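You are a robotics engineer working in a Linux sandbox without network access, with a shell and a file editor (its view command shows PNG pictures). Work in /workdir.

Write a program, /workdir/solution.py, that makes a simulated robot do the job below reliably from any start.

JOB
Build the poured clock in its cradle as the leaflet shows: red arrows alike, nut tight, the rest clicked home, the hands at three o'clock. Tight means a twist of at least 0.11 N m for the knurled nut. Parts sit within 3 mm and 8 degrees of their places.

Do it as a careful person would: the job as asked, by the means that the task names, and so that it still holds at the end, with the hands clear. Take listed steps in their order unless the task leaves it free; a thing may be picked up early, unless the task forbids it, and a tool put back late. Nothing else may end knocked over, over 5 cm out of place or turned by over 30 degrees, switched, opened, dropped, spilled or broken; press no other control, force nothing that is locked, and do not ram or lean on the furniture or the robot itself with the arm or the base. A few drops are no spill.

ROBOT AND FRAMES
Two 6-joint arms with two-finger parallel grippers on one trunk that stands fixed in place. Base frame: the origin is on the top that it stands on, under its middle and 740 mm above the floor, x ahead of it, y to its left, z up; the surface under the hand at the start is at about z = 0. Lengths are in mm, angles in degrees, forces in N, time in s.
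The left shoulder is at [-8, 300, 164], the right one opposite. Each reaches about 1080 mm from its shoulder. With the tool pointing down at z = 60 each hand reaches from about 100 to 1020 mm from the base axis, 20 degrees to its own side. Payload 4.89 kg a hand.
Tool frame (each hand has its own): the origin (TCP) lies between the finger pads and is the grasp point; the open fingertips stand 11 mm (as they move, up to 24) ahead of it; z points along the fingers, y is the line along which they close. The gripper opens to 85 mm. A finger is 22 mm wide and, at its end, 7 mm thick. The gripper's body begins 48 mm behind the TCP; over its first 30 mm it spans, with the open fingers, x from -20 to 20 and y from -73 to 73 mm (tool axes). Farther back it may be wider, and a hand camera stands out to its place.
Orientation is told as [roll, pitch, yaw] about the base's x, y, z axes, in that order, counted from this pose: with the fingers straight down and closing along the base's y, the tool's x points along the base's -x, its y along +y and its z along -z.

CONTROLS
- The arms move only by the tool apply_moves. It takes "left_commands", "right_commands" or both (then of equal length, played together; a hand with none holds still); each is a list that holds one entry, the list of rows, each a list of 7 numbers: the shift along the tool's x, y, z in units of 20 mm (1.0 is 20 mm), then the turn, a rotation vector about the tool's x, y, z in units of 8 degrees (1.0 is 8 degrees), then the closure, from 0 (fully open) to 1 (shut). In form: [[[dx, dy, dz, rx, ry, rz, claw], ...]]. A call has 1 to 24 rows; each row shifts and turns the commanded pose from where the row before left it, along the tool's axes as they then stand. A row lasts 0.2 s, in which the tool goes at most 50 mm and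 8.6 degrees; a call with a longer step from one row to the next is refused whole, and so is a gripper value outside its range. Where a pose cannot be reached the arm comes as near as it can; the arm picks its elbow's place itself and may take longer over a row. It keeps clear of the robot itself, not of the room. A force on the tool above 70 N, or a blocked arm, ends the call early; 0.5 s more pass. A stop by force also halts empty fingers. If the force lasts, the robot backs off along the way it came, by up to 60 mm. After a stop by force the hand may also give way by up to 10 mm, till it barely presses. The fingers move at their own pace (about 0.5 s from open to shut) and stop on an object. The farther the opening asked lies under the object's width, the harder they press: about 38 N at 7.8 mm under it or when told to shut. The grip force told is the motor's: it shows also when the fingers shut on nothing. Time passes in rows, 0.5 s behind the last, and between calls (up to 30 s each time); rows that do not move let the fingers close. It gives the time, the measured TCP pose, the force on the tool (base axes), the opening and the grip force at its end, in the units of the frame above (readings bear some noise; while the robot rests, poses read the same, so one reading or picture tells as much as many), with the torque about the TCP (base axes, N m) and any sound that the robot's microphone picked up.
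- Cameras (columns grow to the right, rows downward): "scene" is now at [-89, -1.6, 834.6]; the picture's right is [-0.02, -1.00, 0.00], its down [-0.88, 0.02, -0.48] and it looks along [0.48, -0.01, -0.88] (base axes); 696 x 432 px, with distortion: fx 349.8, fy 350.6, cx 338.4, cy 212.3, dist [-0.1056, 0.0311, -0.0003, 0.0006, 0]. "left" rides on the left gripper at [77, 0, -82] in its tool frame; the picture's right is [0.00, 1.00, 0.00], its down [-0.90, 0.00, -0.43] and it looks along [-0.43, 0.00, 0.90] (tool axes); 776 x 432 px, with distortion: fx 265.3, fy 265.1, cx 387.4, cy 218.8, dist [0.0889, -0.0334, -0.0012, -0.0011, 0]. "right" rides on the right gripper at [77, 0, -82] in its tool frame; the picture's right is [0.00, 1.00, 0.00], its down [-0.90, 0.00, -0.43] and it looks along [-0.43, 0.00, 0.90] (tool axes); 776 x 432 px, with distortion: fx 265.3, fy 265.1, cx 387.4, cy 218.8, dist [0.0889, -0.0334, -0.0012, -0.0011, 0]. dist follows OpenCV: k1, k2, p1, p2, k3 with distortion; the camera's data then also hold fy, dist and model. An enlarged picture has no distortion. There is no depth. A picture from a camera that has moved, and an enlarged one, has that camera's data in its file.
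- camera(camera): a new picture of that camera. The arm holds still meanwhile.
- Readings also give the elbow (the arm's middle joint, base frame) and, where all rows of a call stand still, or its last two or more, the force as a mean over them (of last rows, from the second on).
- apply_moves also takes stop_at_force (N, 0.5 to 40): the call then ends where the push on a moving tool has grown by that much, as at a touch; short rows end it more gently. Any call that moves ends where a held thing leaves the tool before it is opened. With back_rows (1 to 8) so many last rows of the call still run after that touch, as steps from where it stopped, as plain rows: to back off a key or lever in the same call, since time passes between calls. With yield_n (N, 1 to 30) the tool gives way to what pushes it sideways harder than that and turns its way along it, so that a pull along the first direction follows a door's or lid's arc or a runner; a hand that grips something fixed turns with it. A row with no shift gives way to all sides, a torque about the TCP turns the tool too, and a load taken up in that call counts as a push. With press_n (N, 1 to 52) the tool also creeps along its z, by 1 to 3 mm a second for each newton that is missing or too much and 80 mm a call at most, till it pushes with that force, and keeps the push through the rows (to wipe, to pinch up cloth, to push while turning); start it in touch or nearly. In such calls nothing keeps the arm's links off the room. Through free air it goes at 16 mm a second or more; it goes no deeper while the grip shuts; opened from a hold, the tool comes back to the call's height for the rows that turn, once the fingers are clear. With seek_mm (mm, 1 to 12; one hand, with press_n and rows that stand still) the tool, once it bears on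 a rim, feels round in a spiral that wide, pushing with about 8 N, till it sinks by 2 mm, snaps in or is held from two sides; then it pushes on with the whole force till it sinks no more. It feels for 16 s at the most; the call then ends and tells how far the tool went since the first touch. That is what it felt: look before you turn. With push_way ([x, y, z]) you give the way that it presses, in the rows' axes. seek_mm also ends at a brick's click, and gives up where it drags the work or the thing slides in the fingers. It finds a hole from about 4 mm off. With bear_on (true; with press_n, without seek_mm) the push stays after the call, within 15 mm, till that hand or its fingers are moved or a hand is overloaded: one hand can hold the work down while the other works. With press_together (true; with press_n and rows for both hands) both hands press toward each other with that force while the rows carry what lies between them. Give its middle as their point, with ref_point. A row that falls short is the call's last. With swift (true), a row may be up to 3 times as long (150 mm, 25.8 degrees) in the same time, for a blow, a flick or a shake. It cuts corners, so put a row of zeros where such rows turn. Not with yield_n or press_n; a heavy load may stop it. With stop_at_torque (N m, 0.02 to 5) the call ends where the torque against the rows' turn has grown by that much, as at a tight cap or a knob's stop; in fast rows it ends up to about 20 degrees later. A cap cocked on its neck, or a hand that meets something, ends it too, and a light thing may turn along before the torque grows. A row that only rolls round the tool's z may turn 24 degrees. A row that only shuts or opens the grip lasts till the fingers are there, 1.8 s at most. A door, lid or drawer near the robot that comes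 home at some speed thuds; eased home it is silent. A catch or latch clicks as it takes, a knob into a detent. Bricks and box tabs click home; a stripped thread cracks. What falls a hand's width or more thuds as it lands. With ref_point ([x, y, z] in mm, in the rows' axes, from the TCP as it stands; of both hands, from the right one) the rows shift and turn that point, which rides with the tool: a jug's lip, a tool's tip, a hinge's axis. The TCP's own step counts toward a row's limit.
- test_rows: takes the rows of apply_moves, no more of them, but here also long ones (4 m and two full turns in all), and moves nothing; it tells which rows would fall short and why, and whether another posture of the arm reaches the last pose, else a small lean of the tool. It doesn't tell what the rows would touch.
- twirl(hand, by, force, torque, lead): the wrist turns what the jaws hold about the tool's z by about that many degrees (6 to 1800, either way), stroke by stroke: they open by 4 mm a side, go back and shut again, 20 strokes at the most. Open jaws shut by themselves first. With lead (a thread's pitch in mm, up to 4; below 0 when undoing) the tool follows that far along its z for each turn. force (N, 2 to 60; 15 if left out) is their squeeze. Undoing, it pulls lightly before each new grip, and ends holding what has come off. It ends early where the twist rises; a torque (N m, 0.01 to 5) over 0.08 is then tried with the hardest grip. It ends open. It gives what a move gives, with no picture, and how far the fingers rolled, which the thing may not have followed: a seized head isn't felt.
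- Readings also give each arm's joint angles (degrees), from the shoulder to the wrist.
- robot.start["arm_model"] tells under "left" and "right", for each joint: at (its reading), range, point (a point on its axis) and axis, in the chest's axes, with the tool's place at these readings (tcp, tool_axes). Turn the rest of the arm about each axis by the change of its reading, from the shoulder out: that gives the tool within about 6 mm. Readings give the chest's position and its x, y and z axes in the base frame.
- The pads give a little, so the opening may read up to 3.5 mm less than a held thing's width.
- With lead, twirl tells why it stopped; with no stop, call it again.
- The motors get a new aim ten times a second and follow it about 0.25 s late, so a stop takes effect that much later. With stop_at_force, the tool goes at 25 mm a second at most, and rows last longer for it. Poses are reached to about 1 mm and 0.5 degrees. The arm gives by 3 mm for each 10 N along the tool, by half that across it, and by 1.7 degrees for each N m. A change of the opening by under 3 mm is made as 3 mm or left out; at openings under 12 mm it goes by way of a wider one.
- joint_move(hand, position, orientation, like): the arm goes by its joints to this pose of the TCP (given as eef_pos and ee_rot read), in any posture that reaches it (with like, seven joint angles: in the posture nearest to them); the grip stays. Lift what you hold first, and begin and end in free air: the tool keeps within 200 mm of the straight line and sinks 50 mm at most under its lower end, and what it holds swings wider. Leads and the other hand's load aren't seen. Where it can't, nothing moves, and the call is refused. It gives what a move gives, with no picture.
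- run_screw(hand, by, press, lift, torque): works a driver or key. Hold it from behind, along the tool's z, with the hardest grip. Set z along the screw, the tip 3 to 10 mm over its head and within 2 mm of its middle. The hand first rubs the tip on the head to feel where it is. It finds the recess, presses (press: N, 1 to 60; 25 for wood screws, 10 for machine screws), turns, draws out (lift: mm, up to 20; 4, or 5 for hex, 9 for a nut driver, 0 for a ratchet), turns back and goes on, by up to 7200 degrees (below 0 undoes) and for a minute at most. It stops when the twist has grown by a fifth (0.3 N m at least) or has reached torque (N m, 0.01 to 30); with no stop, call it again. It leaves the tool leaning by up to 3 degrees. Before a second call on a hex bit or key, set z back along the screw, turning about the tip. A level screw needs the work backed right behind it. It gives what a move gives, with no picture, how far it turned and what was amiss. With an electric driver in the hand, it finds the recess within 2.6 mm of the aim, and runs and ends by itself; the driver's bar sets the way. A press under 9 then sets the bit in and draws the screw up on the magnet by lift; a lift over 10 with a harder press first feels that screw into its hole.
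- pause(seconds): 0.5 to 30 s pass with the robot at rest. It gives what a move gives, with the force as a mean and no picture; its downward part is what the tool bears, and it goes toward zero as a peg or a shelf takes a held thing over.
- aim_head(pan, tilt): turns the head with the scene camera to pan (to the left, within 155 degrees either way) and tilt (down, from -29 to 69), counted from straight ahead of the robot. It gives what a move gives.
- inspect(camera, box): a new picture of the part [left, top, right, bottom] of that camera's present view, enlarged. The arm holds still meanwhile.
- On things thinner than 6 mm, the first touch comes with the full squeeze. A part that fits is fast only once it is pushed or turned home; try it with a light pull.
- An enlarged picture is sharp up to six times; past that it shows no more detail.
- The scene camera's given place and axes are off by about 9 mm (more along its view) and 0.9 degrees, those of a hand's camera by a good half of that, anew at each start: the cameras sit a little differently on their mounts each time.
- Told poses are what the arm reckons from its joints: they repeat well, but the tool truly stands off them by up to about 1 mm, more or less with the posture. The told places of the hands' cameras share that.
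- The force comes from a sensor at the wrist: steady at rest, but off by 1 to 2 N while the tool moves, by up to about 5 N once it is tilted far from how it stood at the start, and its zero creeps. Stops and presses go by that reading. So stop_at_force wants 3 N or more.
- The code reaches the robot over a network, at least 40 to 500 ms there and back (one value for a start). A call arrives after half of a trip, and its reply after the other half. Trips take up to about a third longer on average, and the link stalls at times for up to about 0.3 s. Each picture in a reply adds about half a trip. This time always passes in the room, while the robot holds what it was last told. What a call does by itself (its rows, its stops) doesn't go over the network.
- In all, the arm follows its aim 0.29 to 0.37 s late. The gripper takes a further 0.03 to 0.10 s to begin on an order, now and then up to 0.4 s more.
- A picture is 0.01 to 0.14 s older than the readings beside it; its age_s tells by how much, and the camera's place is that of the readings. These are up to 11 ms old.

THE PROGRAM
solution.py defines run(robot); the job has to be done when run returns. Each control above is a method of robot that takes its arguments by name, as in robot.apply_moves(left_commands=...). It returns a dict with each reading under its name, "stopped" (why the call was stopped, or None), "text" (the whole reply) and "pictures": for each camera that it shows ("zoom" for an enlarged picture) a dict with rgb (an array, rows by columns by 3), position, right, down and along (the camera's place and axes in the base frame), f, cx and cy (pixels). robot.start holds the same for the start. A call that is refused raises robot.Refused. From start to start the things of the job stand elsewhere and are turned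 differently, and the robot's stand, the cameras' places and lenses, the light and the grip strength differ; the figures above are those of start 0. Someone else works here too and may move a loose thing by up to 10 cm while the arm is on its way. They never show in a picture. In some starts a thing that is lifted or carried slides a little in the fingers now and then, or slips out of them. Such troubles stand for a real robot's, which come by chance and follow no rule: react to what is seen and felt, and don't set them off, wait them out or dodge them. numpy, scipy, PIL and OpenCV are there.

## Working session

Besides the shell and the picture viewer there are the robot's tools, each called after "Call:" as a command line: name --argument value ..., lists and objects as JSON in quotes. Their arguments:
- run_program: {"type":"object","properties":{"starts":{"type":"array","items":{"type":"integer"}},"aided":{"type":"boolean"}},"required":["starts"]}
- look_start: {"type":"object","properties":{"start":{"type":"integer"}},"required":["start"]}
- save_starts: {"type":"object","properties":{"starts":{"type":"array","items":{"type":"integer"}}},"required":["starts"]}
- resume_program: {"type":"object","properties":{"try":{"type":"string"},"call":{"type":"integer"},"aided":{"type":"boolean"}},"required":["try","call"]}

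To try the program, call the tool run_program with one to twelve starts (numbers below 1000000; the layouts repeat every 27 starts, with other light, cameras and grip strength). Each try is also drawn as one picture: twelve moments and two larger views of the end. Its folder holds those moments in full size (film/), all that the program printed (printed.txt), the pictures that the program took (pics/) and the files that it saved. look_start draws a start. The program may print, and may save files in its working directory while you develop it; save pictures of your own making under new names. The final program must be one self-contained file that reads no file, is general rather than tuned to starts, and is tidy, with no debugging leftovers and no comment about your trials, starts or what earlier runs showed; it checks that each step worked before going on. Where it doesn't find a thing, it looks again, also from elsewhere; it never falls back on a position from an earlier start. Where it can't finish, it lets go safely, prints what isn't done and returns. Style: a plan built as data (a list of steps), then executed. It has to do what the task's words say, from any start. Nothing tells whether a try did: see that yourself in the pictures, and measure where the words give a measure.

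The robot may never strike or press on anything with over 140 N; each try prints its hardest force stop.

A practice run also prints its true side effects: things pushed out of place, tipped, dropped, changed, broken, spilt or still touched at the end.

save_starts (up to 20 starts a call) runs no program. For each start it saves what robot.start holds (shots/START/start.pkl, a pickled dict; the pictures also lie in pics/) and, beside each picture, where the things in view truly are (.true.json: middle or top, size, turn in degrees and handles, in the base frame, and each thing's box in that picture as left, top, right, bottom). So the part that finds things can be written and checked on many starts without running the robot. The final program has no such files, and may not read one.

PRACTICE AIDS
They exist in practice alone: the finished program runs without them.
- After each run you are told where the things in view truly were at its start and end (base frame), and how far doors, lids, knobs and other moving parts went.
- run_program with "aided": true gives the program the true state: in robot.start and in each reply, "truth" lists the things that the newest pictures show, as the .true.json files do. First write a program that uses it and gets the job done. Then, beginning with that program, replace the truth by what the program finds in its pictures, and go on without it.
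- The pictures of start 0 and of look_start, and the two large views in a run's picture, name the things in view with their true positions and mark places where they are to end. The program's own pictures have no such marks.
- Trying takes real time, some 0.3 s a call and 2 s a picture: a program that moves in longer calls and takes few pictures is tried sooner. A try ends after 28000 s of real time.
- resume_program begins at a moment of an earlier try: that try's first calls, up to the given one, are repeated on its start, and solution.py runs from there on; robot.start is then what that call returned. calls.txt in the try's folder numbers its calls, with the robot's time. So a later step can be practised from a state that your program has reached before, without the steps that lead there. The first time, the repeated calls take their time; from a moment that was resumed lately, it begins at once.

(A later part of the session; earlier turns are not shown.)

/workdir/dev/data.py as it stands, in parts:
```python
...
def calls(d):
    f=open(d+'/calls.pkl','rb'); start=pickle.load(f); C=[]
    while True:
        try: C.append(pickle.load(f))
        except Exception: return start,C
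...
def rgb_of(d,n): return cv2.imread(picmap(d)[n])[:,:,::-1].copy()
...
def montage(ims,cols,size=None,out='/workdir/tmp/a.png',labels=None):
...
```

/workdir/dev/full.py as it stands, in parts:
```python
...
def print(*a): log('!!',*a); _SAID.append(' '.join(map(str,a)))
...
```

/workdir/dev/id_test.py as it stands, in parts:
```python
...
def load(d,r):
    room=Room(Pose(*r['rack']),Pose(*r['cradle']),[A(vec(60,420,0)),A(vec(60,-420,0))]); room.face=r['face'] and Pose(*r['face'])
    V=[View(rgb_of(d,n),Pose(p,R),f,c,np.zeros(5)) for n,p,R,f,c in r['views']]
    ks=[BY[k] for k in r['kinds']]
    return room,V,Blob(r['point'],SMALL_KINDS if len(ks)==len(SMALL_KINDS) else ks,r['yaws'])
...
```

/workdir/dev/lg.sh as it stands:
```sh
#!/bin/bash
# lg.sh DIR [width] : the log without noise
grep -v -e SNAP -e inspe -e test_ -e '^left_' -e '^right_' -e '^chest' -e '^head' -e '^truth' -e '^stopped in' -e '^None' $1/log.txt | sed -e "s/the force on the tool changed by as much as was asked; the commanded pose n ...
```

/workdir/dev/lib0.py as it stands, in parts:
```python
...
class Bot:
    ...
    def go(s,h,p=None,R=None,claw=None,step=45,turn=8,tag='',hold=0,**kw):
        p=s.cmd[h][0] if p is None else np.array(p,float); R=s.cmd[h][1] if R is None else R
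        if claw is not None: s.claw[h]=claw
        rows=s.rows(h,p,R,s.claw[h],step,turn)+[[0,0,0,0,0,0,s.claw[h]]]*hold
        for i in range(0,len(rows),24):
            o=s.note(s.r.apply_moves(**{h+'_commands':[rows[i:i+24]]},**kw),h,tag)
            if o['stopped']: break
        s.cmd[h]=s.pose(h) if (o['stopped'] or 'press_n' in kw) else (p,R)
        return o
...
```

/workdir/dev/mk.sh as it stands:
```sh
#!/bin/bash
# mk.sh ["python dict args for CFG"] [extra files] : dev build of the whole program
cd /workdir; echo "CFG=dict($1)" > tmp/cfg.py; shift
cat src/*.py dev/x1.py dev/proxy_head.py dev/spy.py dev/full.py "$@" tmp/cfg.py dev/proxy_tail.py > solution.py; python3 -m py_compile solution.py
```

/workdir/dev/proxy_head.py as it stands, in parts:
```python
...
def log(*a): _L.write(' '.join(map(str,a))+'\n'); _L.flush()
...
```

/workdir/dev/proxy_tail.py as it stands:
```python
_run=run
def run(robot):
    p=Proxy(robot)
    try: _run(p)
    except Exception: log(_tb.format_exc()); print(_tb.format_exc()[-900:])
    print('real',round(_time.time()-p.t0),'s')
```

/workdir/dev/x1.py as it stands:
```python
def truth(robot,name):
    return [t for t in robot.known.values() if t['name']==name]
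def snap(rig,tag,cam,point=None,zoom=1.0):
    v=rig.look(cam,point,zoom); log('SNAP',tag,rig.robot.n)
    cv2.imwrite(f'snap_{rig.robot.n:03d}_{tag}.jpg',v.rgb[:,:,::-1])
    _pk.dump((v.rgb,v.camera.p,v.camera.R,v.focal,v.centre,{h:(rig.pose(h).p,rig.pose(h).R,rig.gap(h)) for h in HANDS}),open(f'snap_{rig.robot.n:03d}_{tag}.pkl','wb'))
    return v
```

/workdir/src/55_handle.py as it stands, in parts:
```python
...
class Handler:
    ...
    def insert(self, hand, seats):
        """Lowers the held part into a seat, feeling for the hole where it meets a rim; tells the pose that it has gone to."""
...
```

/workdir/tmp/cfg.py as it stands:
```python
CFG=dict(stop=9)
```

View /workdir/runs/025_start0/film.png

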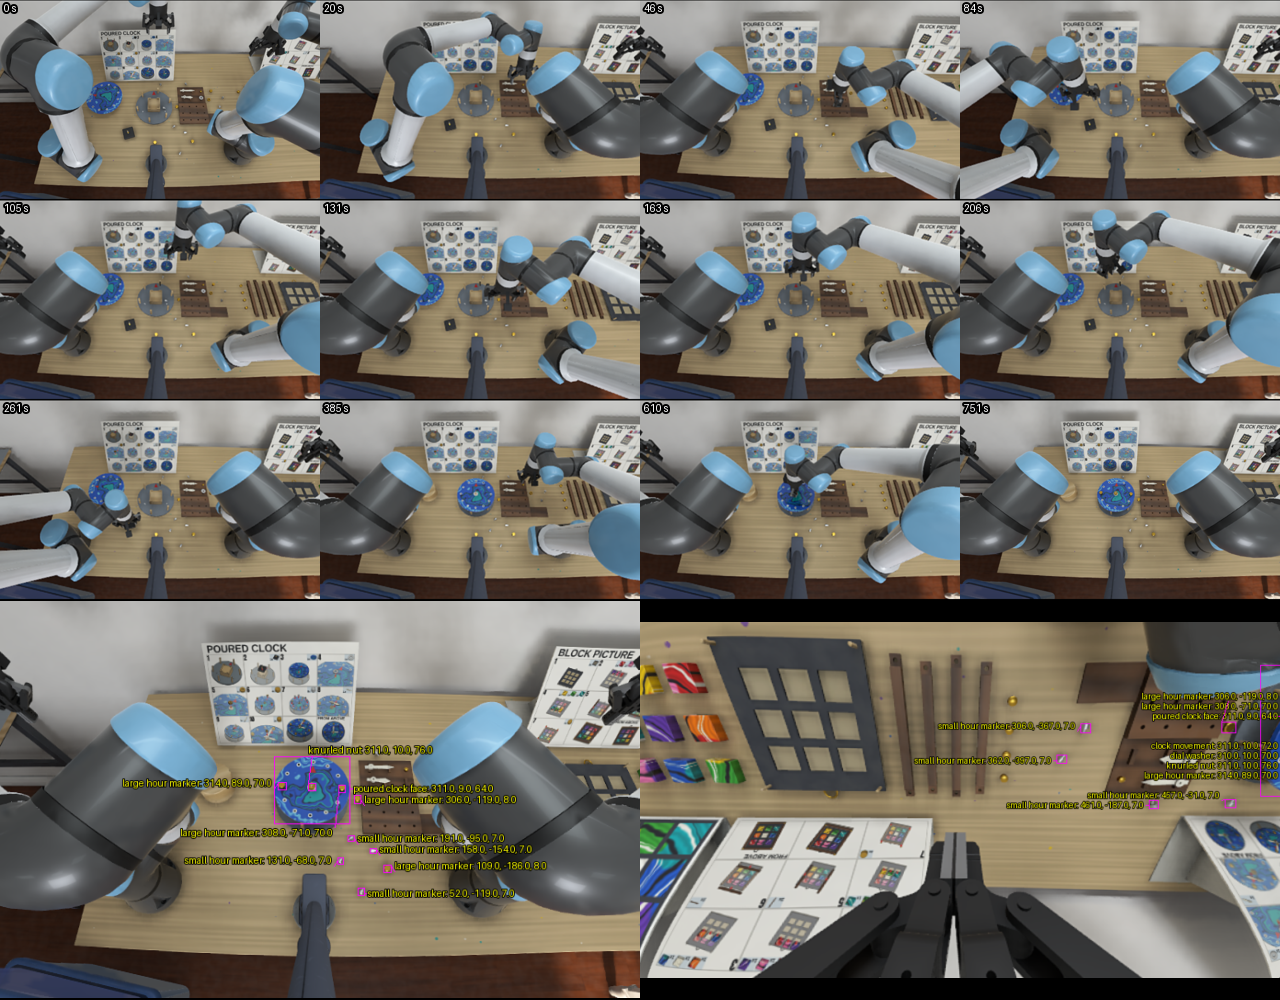

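```bash
cd /workdir; dev/lg.sh runs/025_start0 230 | sed -n '/^STEP 7/,$p' | grep -v '^ID' | sed -e "s/'press_n'/pn/; s/'push_way': \[[^]]*\]//" 
```

```text
STEP 7 389 click large marker 1 of 4 home real637
>> examine large marker [106.4 7.0 8.2] t0 b-5 fit0.90
391 apply t=618.5  R10 p[163.8 56.6 93.6] r[-0.2 19.8 0.0] F[-0.1 1.1 1.6] g30.5/0 
393 apply t=620.4  R5 p[163.8 -43.1 93.7] r[0.0 19.8 0.0] F[-0.6 0.1 1.9] g30.5/0 
<< examine large marker [105.7 6.1 8.2] t0 b15 fit0.92 6s
397 apply t=648.8  R17 p[329.1 -600.2 359.6] r[0.0 0.3 -0.2] F[-0.5 0.4 0.4] g30.5/0 
399 apply t=653.8  L21 p[115.6 -0.9 75.5] r[1.0 11.4 -43.8] F[0.3 -0.1 0.4] g26.9/0 
400 apply t=655.2  L3 p[112.3 -0.1 78.3] r[0.2 12.2 -45.0] F[0.2 0.9 0.1] g26.9/0 
401 apply t=656.6  L3 p[111.2 1.3 78.2] r[-0.2 11.8 -45.1] F[-0.1 0.6 0.1] g26.9/0 
>> still_there 
<< still_there True 1s
>> grasp left large marker [105.7 6.1 8.2] t0 b15 fit0.92 w18.0 gap27 skew0.0 lean12 held[-7.8 0.0 27.3] at[104.3 7.5 35.3]
403 apply t=659.4 {'saf': 4.0} L9 p[104.6 7.7 35.3] r[-0.2 11.8 -45.1] F[0.6 0.5 1.3] g26.9/0 
404 apply t=660.5  L1 p[104.5 7.7 35.2] r[-0.2 11.8 -45.1] F[0.5 0.5 1.1] g18.0/38 
405 apply t=662.1  L4 p[104.4 8.0 59.5] r[-0.2 11.8 -45.1] F[-0.1 0.5 -0.5] g18.0/38 
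>> insert 
407 apply t=665.4  L12 p[305.8 -69.6 110.4] r[-0.3 12.0 0.3] F[0.5 0.2 -0.2] g18.0/38 
408 apply t=667.0 {'saf': 4.0} L5 p[306.2 -69.9 102.4] r[-0.3 12.0 0.3] F[-0.1 1.2 -0.4] g18.0/38 stopped in row 5 (left hand): TOUCH
409 apply t=675.1 {pn: 9, , 'seek_mm': 4} L4 p[305.5 -71.8 98.1] r[0.7 12.1 0.0] F[-1.3 0.5 8.0] g18.0/38 the left tool went since the first touc
410 apply t=676.1 {'saf': 4.0} L1 p[305.5 -71.7 98.1] r[0.7 12.1 -0.1] F[0.0 1.1 1.0] g18.0/38 stopped in row 1 (left hand): TOUCH
<< insert [308.1 -70.0 69.1] 20s
411 apply t=678.5 {pn: 14, } L8 p[305.6 -71.8 97.8] r[0.5 11.9 0.1] F[-1.6 3.5 12.5] g18.0/38 
412 apply t=680.3 {pn: 3, } L5 p[305.4 -71.7 98.0] r[0.5 12.1 0.0] F[0.1 1.9 5.0] g18.0/38 
413 apply t=681.5  L1 p[305.4 -71.9 96.8] r[0.5 12.1 0.0] F[0.1 1.0 1.0] g26.9/0 
414 apply t=683.1  L4 p[305.2 -71.6 131.7] r[0.5 12.1 0.0] F[-0.1 1.0 -0.1] g26.9/0 
>> feel_top 
416 apply t=684.3  L1 p[305.2 -71.6 131.6] r[0.5 12.1 0.0] F[0.1 0.9 -0.4] g0.0/31 
417 apply t=686.3  L6 p[307.6 -70.1 115.2] r[0.1 0.0 0.0] F[0.6 0.2 0.8] g0.0/31 
418 apply t=688.2 {'saf': 4.0} L5 p[308.1 -70.5 103.6] r[0.1 0.0 0.0] F[0.2 1.2 1.7] g0.0/28 stopped in row 5 (left hand): TOUCH
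<< feel_top 0.8 4s
419 apply t=691.0 {pn: 20, } L10 p[307.8 -70.5 102.2] r[0.1 0.0 0.0] F[-2.8 5.2 17.8] g0.0/28 heard: snap
420 apply t=692.8  L5 p[307.7 -70.3 139.5] r[0.1 0.0 0.0] F[-0.1 0.6 0.3] g0.0/30 
STEP 8 420 click large marker 2 of 4 home real727
>> examine large marker [406.9 -331.0 8.2] t1 b7 fit0.86
422 apply t=697.2  L18 p[330.8 599.6 359.1] r[0.0 0.0 0.0] F[-0.3 0.6 0.3] g0.0/30 
424 apply t=700.7  R13 p[430.5 -281.8 106.4] r[0.0 0.3 -0.2] F[-0.6 0.7 0.1] g30.5/0 
426 apply t=702.6  R5 p[430.8 -381.8 107.0] r[-0.1 0.3 -0.2] F[-0.9 0.0 -0.1] g30.5/0 
<< examine large marker [407.5 -331.1 8.1] t1 b-6 fit0.89 10s
430 apply t=707.0  R7 p[405.7 -331.4 77.0] r[-0.1 0.3 -0.2] F[-0.5 0.5 -0.2] g27.6/0 
431 apply t=708.3  R3 p[407.5 -331.3 77.8] r[-0.1 0.3 -0.2] F[-1.2 0.4 0.4] g27.6/0 
>> still_there 
<< still_there True 1s
>> grasp right large marker [407.5 -331.1 8.1] t1 b-6 fit0.89 w18.0 gap27 skew0.0 lean0 held[0.0 0.0 26.6] at[407.5 -331.1 33.4]
433 apply t=711.1 {'saf': 4.0} R9 p[407.7 -331.5 33.1] r[-0.1 0.3 -0.2] F[-0.6 0.3 0.3] g27.6/0 
434 apply t=712.5  R1 p[407.7 -331.5 33.1] r[-0.1 0.3 -0.2] F[-0.6 0.3 0.4] g17.5/38 
435 apply t=714.1  R4 p[407.2 -331.4 58.3] r[-0.1 0.3 -0.2] F[-1.0 0.1 -0.2] g17.5/37 
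>> insert 
437 apply t=718.2  R16 p[310.7 89.9 108.2] r[-0.1 -0.7 5.8] F[-0.5 0.7 -0.1] g17.5/38 
438 apply t=719.6 {'saf': 4.0} R5 p[310.6 89.7 102.0] r[-0.1 -0.7 5.7] F[-0.6 0.4 0.8] g17.5/38 stopped in row 4 (right hand): TOUCH
439 apply t=724.3 {pn: 9, , 'seek_mm': 4} R4 p[312.8 89.0 96.3] r[0.6 -0.9 5.7] F[-1.4 -0.4 6.7] g17.5/38 the right tool went since the first touc
440 apply t=725.4 {'saf': 4.0} R1 p[312.9 89.2 96.3] r[0.3 -0.9 5.7] F[-0.8 0.4 1.0] g17.5/38 stopped in row 1 (right hand): TOUCH
<< insert [310.5 89.9 69.2] 16s
441 apply t=727.8 {pn: 14, } R8 p[313.0 89.3 96.1] r[0.3 -0.9 5.7] F[-2.7 -2.0 12.3] g17.5/38 
442 apply t=729.6 {pn: 3, } R5 p[313.1 89.3 96.2] r[0.3 -0.9 5.7] F[-1.4 -0.3 4.7] g17.5/38 
443 apply t=730.8  R1 p[313.0 89.3 94.7] r[0.6 -0.9 5.7] F[-0.8 0.5 0.7] g26.9/0 
444 apply t=732.4  R4 p[312.9 88.9 130.3] r[0.6 -0.9 5.7] F[-1.0 0.2 -0.5] g26.9/0 
>> feel_top 
446 apply t=734.0  R1 p[312.9 88.9 130.3] r[0.6 -0.9 5.7] F[-0.8 0.4 -0.8] g0.0/31 
447 apply t=735.4  R3 p[310.2 90.3 114.7] r[0.1 0.0 0.1] F[-1.1 0.5 0.0] g0.0/31 
448 apply t=737.2 {'saf': 4.0} R5 p[310.5 90.2 103.9] r[0.0 0.0 0.1] F[-1.1 0.3 1.5] g0.0/28 stopped in row 5 (right hand): TOUCH
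<< feel_top 1.0 4s
449 apply t=740.0 {pn: 20, } R10 p[310.6 90.3 103.4] r[0.2 -0.1 0.1] F[-4.2 -2.8 18.1] g0.0/28 
450 apply t=742.8 {pn: 32, } R10 p[310.2 90.4 102.6] r[0.1 -0.2 0.1] F[-6.6 -5.6 30.5] g0.0/28 heard: snap
451 apply t=744.5  R5 p[311.0 89.8 134.1] r[0.1 0.0 0.1] F[-1.2 0.3 -0.2] g0.0/31 
453 apply t=746.7  R6 p[354.4 10.6 225.0] r[0.1 0.0 0.1] F[-1.2 -0.2 0.1] g0.0/30 
456 apply t=750.8  R15 p[329.4 -599.6 361.5] r[0.2 0.0 0.1] F[-0.8 0.4 0.1] g0.0/31 
```

```bash
cd /workdir; dev/mk.sh "resume='/workdir/runs/025_start0/cp_451.pkl'" && echo ok
```

```text
ok
```

Call:
resume_program --try "025_start0" --call 451

```text
start 0: the program ran to its end; ended at 1941 s after 863 calls; force stops 0; side effects: none; picture: runs/026_start0/film.png
truly, at the start (base frame, mm): clock movement middle [157.0, 144.0, 28.0], turned -74.0 degrees; poured clock face middle [344.0, 283.0, 65.0], turned -11.0 degrees; dial washer middle [360.0, -265.0, 14.0], turned -90.0 degrees; knurled nut middle [352.0, -312.0, 4.0], turned -61.0 degrees; large hour marker middle [408.0, -332.0, 8.0], turned -133.0 degrees; large hour marker middle [106.0, 6.0, 8.0], turned 92.0 degrees; large hour marker middle [109.0, -186.0, 8.0], turned -10.0 degrees; large hour marker middle [306.0, -119.0, 8.0], turned 106.0 degrees; small hour marker middle [52.0, -119.0, 7.0], turned -35.0 degrees; small hour marker middle [297.0, -48.0, 16.0], turned -110.0 degrees; small hour marker middle [158.0, -154.0, 7.0], turned -91.0 degrees; small hour marker middle [191.0, -95.0, 7.0], turned 126.0 degrees; small hour marker middle [362.0, -397.0, 7.0], turned 146.0 degrees; small hour marker middle [461.0, -187.0, 7.0], turned -142.0 degrees; small hour marker middle [457.0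, -31.0, 7.0], turned 172.0 degrees; small hour marker middle [306.0, -367.0, 7.0], turned 0.0 degrees
truly, at the end (base frame, mm): poured clock face middle [311.0, 10.0, 64.0], turned -92.0 degrees; dial washer middle [310.0, 10.0, 70.0], turned -91.0 degrees; knurled nut middle [311.0, 10.0, 76.0], turned -61.0 degrees; large hour marker middle [315.0, 90.0, 70.0], turned -128.0 degrees; large hour marker middle [308.0, -70.0, 70.0], turned 137.0 degrees; large hour marker middle [231.0, 13.0, 70.0], turned 6.0 degrees; large hour marker middle [391.0, 6.0, 70.0], turned 15.0 degrees; small hour marker middle [274.0, 81.0, 70.0], turned -134.0 degrees; small hour marker middle [354.0, 77.0, 70.0], turned -67.0 degrees; small hour marker middle [348.0, -61.0, 70.0], turned -91.0 degrees; small hour marker middle [268.0, -58.0, 70.0], turned -92.0 degrees; small hour marker middle [382.0, 47.0, 70.0], turned -94.0 degrees; small hour marker middle [244.0, 53.0, 70.0], turned -43.0 degrees; small hour marker middle [240.0, -27.0, 70.0], turned -80.0 degrees; small hour marker middle [379.0, -33.0, 70.0], turned -88.0 degrees; short hour hand middle [311.0, -6.0, 85.0], turned -90.0 degrees
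the fingers did not get hold of the large mar | the fingers did not get hold of the small mar | the fingers did not get hold of the small mar | the fingers did not get hold of the small mar | DONE
real 1542 s
```

```bash
cd /workdir; grep -E '^(STEP|>> grasp|>> hand|>> set|>> search|<< feel|<< ins|!!|<< still_there F)' runs/026_start0/log.txt | cut -c1-150; ls runs/026_start0/*.jpg
```

```text
STEP 9 451 click large marker 3 of 4 home real0
>> grasp right large marker [108.4 -185.6 8.2] t1 b4 fit0.86 w18.0 gap27 skew0.0 lean0 held[5.0 -0.0 26.6] at[113.4 -185.6 33.5]
!! click large marker 3 of 4 home: the fingers did not get hold of the large marker
>> grasp right large marker [305.3 -118.6 8.6] t1 b0 fit0.85 w18.0 gap27 skew0.0 lean0 held[4.0 0.0 26.6] at[305.4 -114.6 34.0]
<< insert [389.3 8.7 69.1] 20s
<< feel_top 1.0 5s
STEP 10 543 click large marker 4 of 4 home real117
>> set_aside large marker [108.3 -198.0 9.1] t90 b-91 fit0.89
>> grasp right large marker [108.3 -198.0 9.1] t90 b-91 fit0.89 w18.0 gap27 skew0.0 lean12 held[-3.9 -0.0 19.8] at[108.3 -196.4 29.3]
>> grasp left large marker [128.7 10.0 9.0] t90 b-120 fit0.89 w6.0 gap15 skew0.0 lean0 held[13.0 0.0 21.0] at[135.8 22.3 30.0]
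>> hand_over left
<< insert [229.3 11.2 69.1] 48s
<< feel_top 0.9 5s
STEP 11 652 click small marker 1 of 8 home real292
>> grasp right small marker [51.7 -118.7 6.2] t90 b142 fit0.54 w6.0 gap15 skew0.0 lean0 held[-13.0 0.0 21.0] at[63.0 -127.4 27.2]
!! click small marker 1 of 8 home: the fingers did not get hold of the small marker
>> grasp right small marker [460.3 -186.7 6.2] t90 b37 fit0.53 w6.0 gap15 skew0.0 lean0 held[13.0 -0.0 23.0] at[449.0 -195.3 29.2]
!! click small marker 1 of 8 home: the fingers did not get hold of the small marker
>> grasp right small marker [157.6 -154.1 6.4] t90 b89 fit0.62 w6.0 gap15 skew0.0 lean0 held[13.0 -0.0 21.0] at[157.5 -168.4 27.4]
>> hand_over right
<< insert [348.2 -59.9 69.1] 16s
STEP 12 731 click small marker 2 of 8 home real393
>> grasp right small marker [305.9 -366.5 6.3] t90 b179 fit0.59 w6.0 gap15 skew0.0 lean0 held[13.0 -0.0 21.1] at[320.2 -366.7 27.4]
>> hand_over right
<< insert [378.0 -31.1 69.1] 23s
<< feel_top 0.6 4s
STEP 13 776 click small marker 3 of 8 home real473
>> grasp right small marker [189.7 -94.4 6.4] t90 b-53 fit0.56 w6.0 gap15 skew0.0 lean0 held[13.0 -0.0 21.0] at[181.2 -82.9 27.4]
>> hand_over right
<< insert [268.2 -58.7 69.1] 10s
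<< feel_top 0.6 5s
STEP 14 841 click small marker 4 of 8 home real583
>> grasp right small marker [361.5 -395.6 6.3] t90 b-33 fit0.57 w6.0 gap15 skew0.0 lean0 held[13.0 -0.0 21.0] at[349.6 -387.8 27.3]
>> hand_over right
<< insert [379.2 48.9 69.1] 45s
<< feel_top 0.6 5s
STEP 15 914 click small marker 5 of 8 home real743
>> grasp right small marker [457.2 -30.8 6.3] t90 b-8 fit0.50 w6.0 gap15 skew0.0 lean0 held[-13.0 0.0 21.0] at[443.0 -28.9 27.3]
>> hand_over right
<< insert [239.4 -29.0 69.1] 24s
<< feel_top 0.5 5s
STEP 16 970 click small marker 6 of 8 home real878
>> grasp right small marker [130.8 -67.2 6.3] t90 b152 fit0.52 w6.0 gap15 skew0.0 lean0 held[13.0 0.0 21.0] at[143.4 -73.8 27.3]
>> hand_over right
<< insert [350.4 78.6 69.2] 31s
<< feel_top 0.7 5s
STEP 17 1030 click small marker 7 of 8 home real1017
>> grasp right small marker [465.6 -189.7 6.3] t90 b33 fit0.51 w6.0 gap15 skew0.0 lean0 held[13.0 -0.0 21.0] at[453.7 -197.6 27.3]
>> hand_over right
<< insert [240.6 51.0 69.1] 30s
<< feel_top 0.4 7s
STEP 18 1110 click small marker 8 of 8 home real1163
>> set_aside small marker [56.3 -176.1 6.6] t90 b83 fit0.54
>> grasp right small marker [56.3 -176.1 6.6] t90 b83 fit0.54 w13.0 gap22 skew0.0 lean0 held[4.0 -0.0 21.1] at[56.7 -173.4 27.7]
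!! click small marker 8 of 8 home: the fingers did not get hold of the small marker
>> set_aside small marker [46.0 -174.7 6.5] t90 b83 fit0.53
>> grasp right small marker [46.0 -174.7 6.5] t90 b83 fit0.53 w13.0 gap22 skew0.0 lean0 held[4.0 0.0 21.1] at[46.3 -172.0 27.6]
>> grasp right small marker [129.5 -171.2 6.3] t90 b-2 fit0.57 w6.0 gap15 skew0.0 lean0 held[-13.0 0.0 21.0] at[115.2 -170.7 27.3]
>> hand_over right
<< insert [270.4 79.8 69.2] 35s
<< feel_top 0.7 5s
STEP 19 1235 click the hour hand on, pointing at three real1372
>> grasp right hour hand [365.0 -183.3 15.2] t1 b-94 fit0.68 w16.0 gap25 skew0.0 lean0 held[0.0 -0.0 25.5] at[366.1 -167.3 37.3]
<< insert [309.3 10.0 82.0] 10s
STEP 20 1260 click the minute hand on, pointing at twelve real1425
>> grasp right minute hand [409.4 -189.1 16.2] t1 b-90 fit0.86 w16.0 gap25 skew0.0 lean0 held[0.0 -0.0 25.5] at[409.4 -163.1 38.7]
<< insert [309.3 10.0 89.0] 11s
STEP 21 1281 click the cap on real1471
>> grasp right cap [405.2 -269.8 9.5] t1 b2 fit0.91 w12.0 gap21 skew0.0 lean0 held[0.0 0.0 25.7] at[405.2 -269.7 30.2]
<< insert [309.3 10.0 95.5] 10s
<< feel_top 1.0 5s
STEP 22 1307 take the hands clear real1529
runs/026_start0/snap_1312_end.jpg
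```

View /workdir/runs/026_start0/snap_1312_end.jpg

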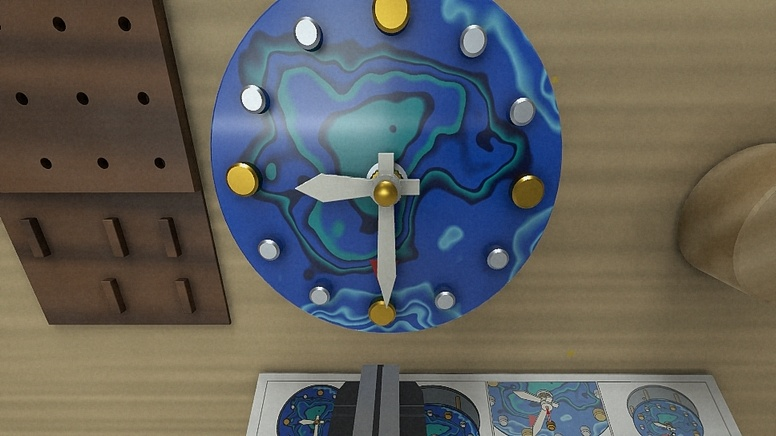

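```bash
cd /workdir; cat > dev/lg.sh <<'E'
#!/bin/bash
# lg.sh DIR [width] : the log without noise
grep -v -e SNAP -e inspe -e test_ -e '^left_' -e '^right_' -e '^chest' -e '^head' -e '^truth' -e '^stopped in' -e '^None' -e '^ID' $1/log.txt | sed -e "s/the force on the tool changed by as much as was asked; the commanded pose now lies on the row's line, as far along as the tool got/TOUCH/" -e "s/stop_at_force/saf/; s/'press_n'/pn/; s/, 'push_way': \[[^]]*\]//; s/ apply t=[0-9.]* / /; s/stopped in row/row/; s/ (\(left\|right\) hand)//; s/the \(left\|right\) tool went since the first touch/went/" | cut -c1-${2:-300}
E
dev/lg.sh runs/026_start0 200 | grep -B6 '^!!'
```

```text
<< still_there True 1s
>> grasp right large marker [108.4 -185.6 8.2] t1 b4 fit0.86 w18.0 gap27 skew0.0 lean0 held[5.0 -0.0 26.6] at[113.4 -185.6 33.5]
503 {'saf': 4.0} R9 p[113.4 -185.7 37.9] r[0.0 0.1 0.0] F[-1.1 0.0 0.0] g26.9/0 right hand out of reach, approached as far as the arm can: row 9 (row 9: the arm would meet the robot's body; short by 4
504  R1 p[113.8 -184.4 39.5] r[0.1 0.1 0.0] F[-1.0 1.3 5.8] g0.0/30 
505  R1 p[113.7 -184.2 40.8] r[-0.1 0.2 0.0] F[-1.3 1.4 4.2] g27.1/0 
506  R5 p[113.3 -186.2 82.5] r[0.0 0.1 0.0] F[-1.1 0.4 -0.5] g26.9/0 
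!! click large marker 3 of 4 home: the fingers did not get hold of the large marker
--
<< still_there True 1s
>> grasp right small marker [51.7 -118.7 6.2] t90 b142 fit0.54 w6.0 gap15 skew0.0 lean0 held[-13.0 0.0 21.0] at[63.0 -127.4 27.2]
664 {'saf': 4.0} R9 p[63.3 -127.2 28.1] r[0.1 0.0 142.0] F[-0.9 1.0 0.4] g14.9/0 
665  R1 p[63.2 -127.2 28.0] r[0.1 0.0 142.0] F[-1.0 1.0 0.4] g0.0/31 
666  R1 p[63.3 -127.2 28.0] r[0.1 0.0 142.0] F[-1.0 1.0 0.4] g14.9/0 
667  R5 p[62.9 -127.4 73.1] r[0.1 0.0 142.0] F[-1.2 0.8 -0.2] g14.9/0 
!! click small marker 1 of 8 home: the fingers did not get hold of the small marker
--
<< still_there True 1s
>> grasp right small marker [460.3 -186.7 6.2] t90 b37 fit0.53 w6.0 gap15 skew0.0 lean0 held[13.0 -0.0 23.0] at[449.0 -195.3 29.2]
692 {'saf': 4.0} R9 p[449.4 -195.0 29.4] r[0.0 -0.1 -142.7] F[-1.1 0.5 0.4] g14.9/0 
693  R1 p[449.4 -195.4 32.1] r[0.1 0.0 -142.7] F[-3.2 -0.7 5.8] g0.0/28 
694  R1 p[449.3 -195.6 32.2] r[0.0 -0.1 -142.7] F[-1.3 0.6 0.0] g14.9/0 
695  R5 p[449.0 -195.3 74.3] r[0.0 -0.1 -142.7] F[-0.8 0.7 -0.1] g14.9/0 
!! click small marker 1 of 8 home: the fingers did not get hold of the small marker
--
<< still_there True 1s
>> grasp right small marker [56.3 -176.1 6.6] t90 b83 fit0.54 w13.0 gap22 skew0.0 lean0 held[4.0 -0.0 21.1] at[56.7 -173.4 27.7]
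1145 {'saf': 4.0} R9 p[56.2 -172.7 31.2] r[0.1 -0.1 83.1] F[-0.7 0.0 0.0] g22.1/0 
1146  R1 p[57.0 -171.9 36.1] r[0.0 -0.1 83.1] F[-1.0 -1.5 12.2] g0.0/28 
1147  R1 p[56.9 -171.9 36.5] r[0.1 -0.1 83.1] F[-0.7 0.1 -0.0] g22.1/0 
1148  R5 p[56.1 -172.8 76.2] r[0.1 -0.1 83.1] F[-0.7 -0.1 -0.2] g22.1/0 
!! click small marker 8 of 8 home: the fingers did not get hold of the small marker
```

```bash
cd /workdir; cat dev/data.py | head -40; python3 - <<'E'
import sys; sys.path.insert(0,'dev')
import pickle
f=open('runs/026_start0/calls.pkl','rb'); pickle.load(f); C={}
try:
    while 1:
        n,name,kw,o=pickle.load(f); C[n]=(name,kw,o)
except EOFError: pass
for n in list(range(498,504))+list(range(660,665))+list(range(1140,1146)):
    name,kw,o=C[n]
    if name=='inspect': continue
    t=[l for l in o['text'].split('\n') if not l.startswith(('left_','right_f','right_w','chest','head','time','right_e'))]
    print(n,name,' | '.join(t)[:420])
E
```

```text
import pickle,glob,os,sys
exec(''.join(open(f).read() for f in sorted(glob.glob('/workdir/src/*.py'))))
@lru_cache(None)
def calls(d):
    f=open(d+'/calls.pkl','rb'); start=pickle.load(f); C=[]
    while True:
        try: C.append(pickle.load(f))
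        except Exception: return start,C
@lru_cache(None)
def picmap(d):
    ns=[c[0] for c in calls(d)[1] if isinstance(c[3],dict) and c[3]['pictures']]
    fs=sorted([f for f in glob.glob(d+'/pics/*.png') if '/000_' not in f],key=lambda f:int(os.path.basename(f).split('_')[0]))
    return dict(zip(ns,fs[-len(ns):] if len(fs)>len(ns) else fs))
def rgb_of(d,n): return cv2.imread(picmap(d)[n])[:,:,::-1].copy()
def dataset(d):
    D,T=pickle.load(open(d+'/data.pkl','rb'))
    for r in D: r['dir']=d
    return D,T
def view_of(r): return View(rgb_of(r['dir'],r['n']),Pose(*r['camera']),r['focal'],r['centre'],np.zeros(5))
def montage(ims,cols,size=None,out='/workdir/tmp/a.png',labels=None):
    size=size or ims[0].shape[1::-1]; L=[]
    for i,im in enumerate(ims):
        im=np.clip(im,0,255).astype(np.uint8)
        if im.ndim==2: im=np.dstack([im]*3)
        im=cv2.resize(im,size,interpolation=cv2.INTER_AREA)[:,:,::-1].copy()
        if labels: cv2.putText(im,str(labels[i]),(3,12),0,0.42,(0,0,0),3); cv2.putText(im,str(labels[i]),(3,12),0,0.42,(255,255,255),1)
        L.append(im)
    while len(L)%cols: L.append(np.zeros_like(L[0]))
    cv2.imwrite(out,np.vstack([np.hstack(L[i:i+cols]) for i in range(0,len(L),cols)]))
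SETS=['/workdir/runs/'+s for s in '011_start0 011_start1 011_start5 011_start9 011_start11 011_start16 011_start20 011_start22 010_start6 010_start12 010_start17 009_start2'.split()]
def calib(d):
    f=d+'/calib.pkl'
    if not os.path.exists(f):
        D,T=dataset(d)
        v=view_of([r for r in D if r['tag']=='scene2'][0])
        rack,_=rack_in(v,flat_pose(vec(300,-100,14),0),(220,380),1.4)
        S=[]
        for r in D:
            if r['tag']=='rack':
                v=view_of(r); s=rack_sighting(v,rack)
498 test_rows every row is in reach
499 apply_moves right_mean force: [-0.49, 1.04, -0.58] | right_joint angles: [43.3, -34.8, 0.0, 154.0, 119.2, 90.0, 43.3] | right joints allow a turn about the tool's z of: [130.0, -210.0]
500 apply_moves right_mean force: [-1.14, 0.63, -0.04] | right_joint angles: [43.5, -34.3, 0.0, 154.1, 119.7, 90.0, 43.5] | right joints allow a turn about the tool's z of: [130.0, -210.0]
501 apply_moves right_mean force: [-1.05, 0.63, -0.01] | right_joint angles: [43.3, -34.6, 0.0, 154.2, 119.5, 90.0, 43.3] | right joints allow a turn about the tool's z of: [130.0, -210.0]
503 apply_moves right_joint angles: [43.2, -26.6, 0.0, 158.9, 132.3, 90.0, 43.2] | right hand out of reach, approached as far as the arm can: row 9 (row 9: the arm would meet the robot's body; short by 4.0 mm and 0.0 degrees) | right joints allow a turn about the tool's z of: [130.0, -210.0]
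660 test_rows every row is in reach
661 apply_moves right_joint angles: [62.5, -27.8, 0.0, 140.5, 112.4, 90.3, -79.6] | right joints allow a turn about the tool's z of: [250.0, -90.0]
662 apply_moves right_mean force: [-0.77, 1.22, 0.07] | right_joint angles: [62.2, -19.4, 0.0, 149.0, 129.5, 90.0, -79.8] | right joints allow a turn about the tool's z of: [250.0, -90.0]
664 apply_moves right_joint angles: [62.1, -10.4, 0.0, 153.1, 142.6, 90.0, -79.9] | right joints allow a turn about the tool's z of: [250.0, -90.0]
1140 test_rows left hand would fall short: row 17, 18, 19, 20, 21, 22, 23, 24 (row 17: the arm would meet the other arm; short by 52.0 mm and 4.0 degrees; another posture of the arm reaches the last pose)
1141 test_rows every row is in reach
1142 apply_moves right_mean force: [-0.29, 0.8, -0.44] | right_joint angles: [58.1, -32.1, 0.0, 154.3, 122.1, 89.9, -25.0] | right joints allow a turn about the tool's z of: [200.0, -150.0]
1143 apply_moves right_mean force: [-0.8, -0.07, 0.08] | right_joint angles: [57.8, -31.8, 0.0, 154.2, 122.4, 89.9, -25.3] | right joints allow a turn about the tool's z of: [200.0, -150.0]
1145 apply_moves right_joint angles: [57.9, -22.7, 0.0, 158.9, 136.2, 89.9, -25.2] | right joints allow a turn about the tool's z of: [200.0, -150.0]
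```

```bash
cd /workdir; sed -n 40,70p dev/data.py; ls runs/026_start0/pics | head -5; ls runs/026_start0/pics | wc -l; python3 - <<'E'
import sys; sys.path.insert(0,'dev')
from data import *
d='/workdir/runs/026_start0'
C=calls(d)[1]
ns=[c[0] for c in C if c[1]=='inspect' and 652<c[0]<692]
print(ns)
montage([rgb_of(d,n) for n in ns[:3]+[663,691]+[n for n in ns if n>667][:1]],3,(420,234),labels=ns[:3]+[663,691,0])
E
```

```text
                v=view_of(r); s=rack_sighting(v,rack)
                if s: S.append((r['cam'],v,*s))
        m,rack=adjust_mounts(S,rack)
        pickle.dump(({h:(m[h].p,m[h].R) for h in m},rack.p,rack.yaw,len(S)),open(f,'wb'))
    m,p,yaw,n=pickle.load(open(f,'rb'))
    return {h:Pose(*m[h]) for h in m},flat_pose(p,yaw)
def cview(r): return view_of(r).mounted(calib(r['dir'])[0][r['cam']])
def tool_of(r):
    C=[c for c in calls(r['dir'])[1] if c[0]<=r['n'] and isinstance(c[3],dict) and 'time_s' in c[3]][-1][3]; h=r['cam']
    return Pose(np.array(C[h+'_eef_pos'],float),Rotation.from_euler('xyz',C[h+'_ee_rot'],degrees=True).as_matrix()@tool_down(0))
def draw(im,uv,col=(255,0,255),closed=True,th=1):
    cv2.polylines(im,[np.round(np.asarray(uv)*16).astype(np.int32).reshape(-1,1,2)],closed,col,th,cv2.LINE_AA,4)
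np.set_printoptions(suppress=True,linewidth=200,precision=2)
def snapv(d,pat):
    f=sorted(glob.glob(f'{d}/snap_*{pat}.pkl'))[0]; rgb,p,R,fo,ce,H=pickle.load(open(f,'rb'))
    return View(rgb,Pose(p,R),fo,ce,np.zeros(5)),{h:(Pose(*H[h][:2]),H[h][2]) for h in H}
def side_plan(v,c,half,step,gain=1.3,grid=5):
    n=unit(at_height(v.camera.p-c,0)); fr=Pose(c,np.stack([-UP,np.cross(n,-UP),n],1))
    pl=Plan(v,fr,half,step); im=np.clip(pl.rgb*gain,0,255).astype(np.uint8)
    for z in range(-50,150,1):
        r=int(round(pl.pixel(at_height(c,z))[0]))
        cv2.line(im,(0,r),(14 if z%grid==0 else 6,r),(255,0,255),1)
        if z%grid==0: cv2.putText(im,str(z),(16,r+4),0,0.4,(255,0,255),1)
    return pl,im
1033_zoom.json
1033_zoom.png
1035_zoom.json
1035_zoom.png
1036_zoom.json
330
[655, 657, 658, 659, 663, 673, 675, 676, 677, 678, 679, 680, 681, 682, 683, 684, 685, 691]
```

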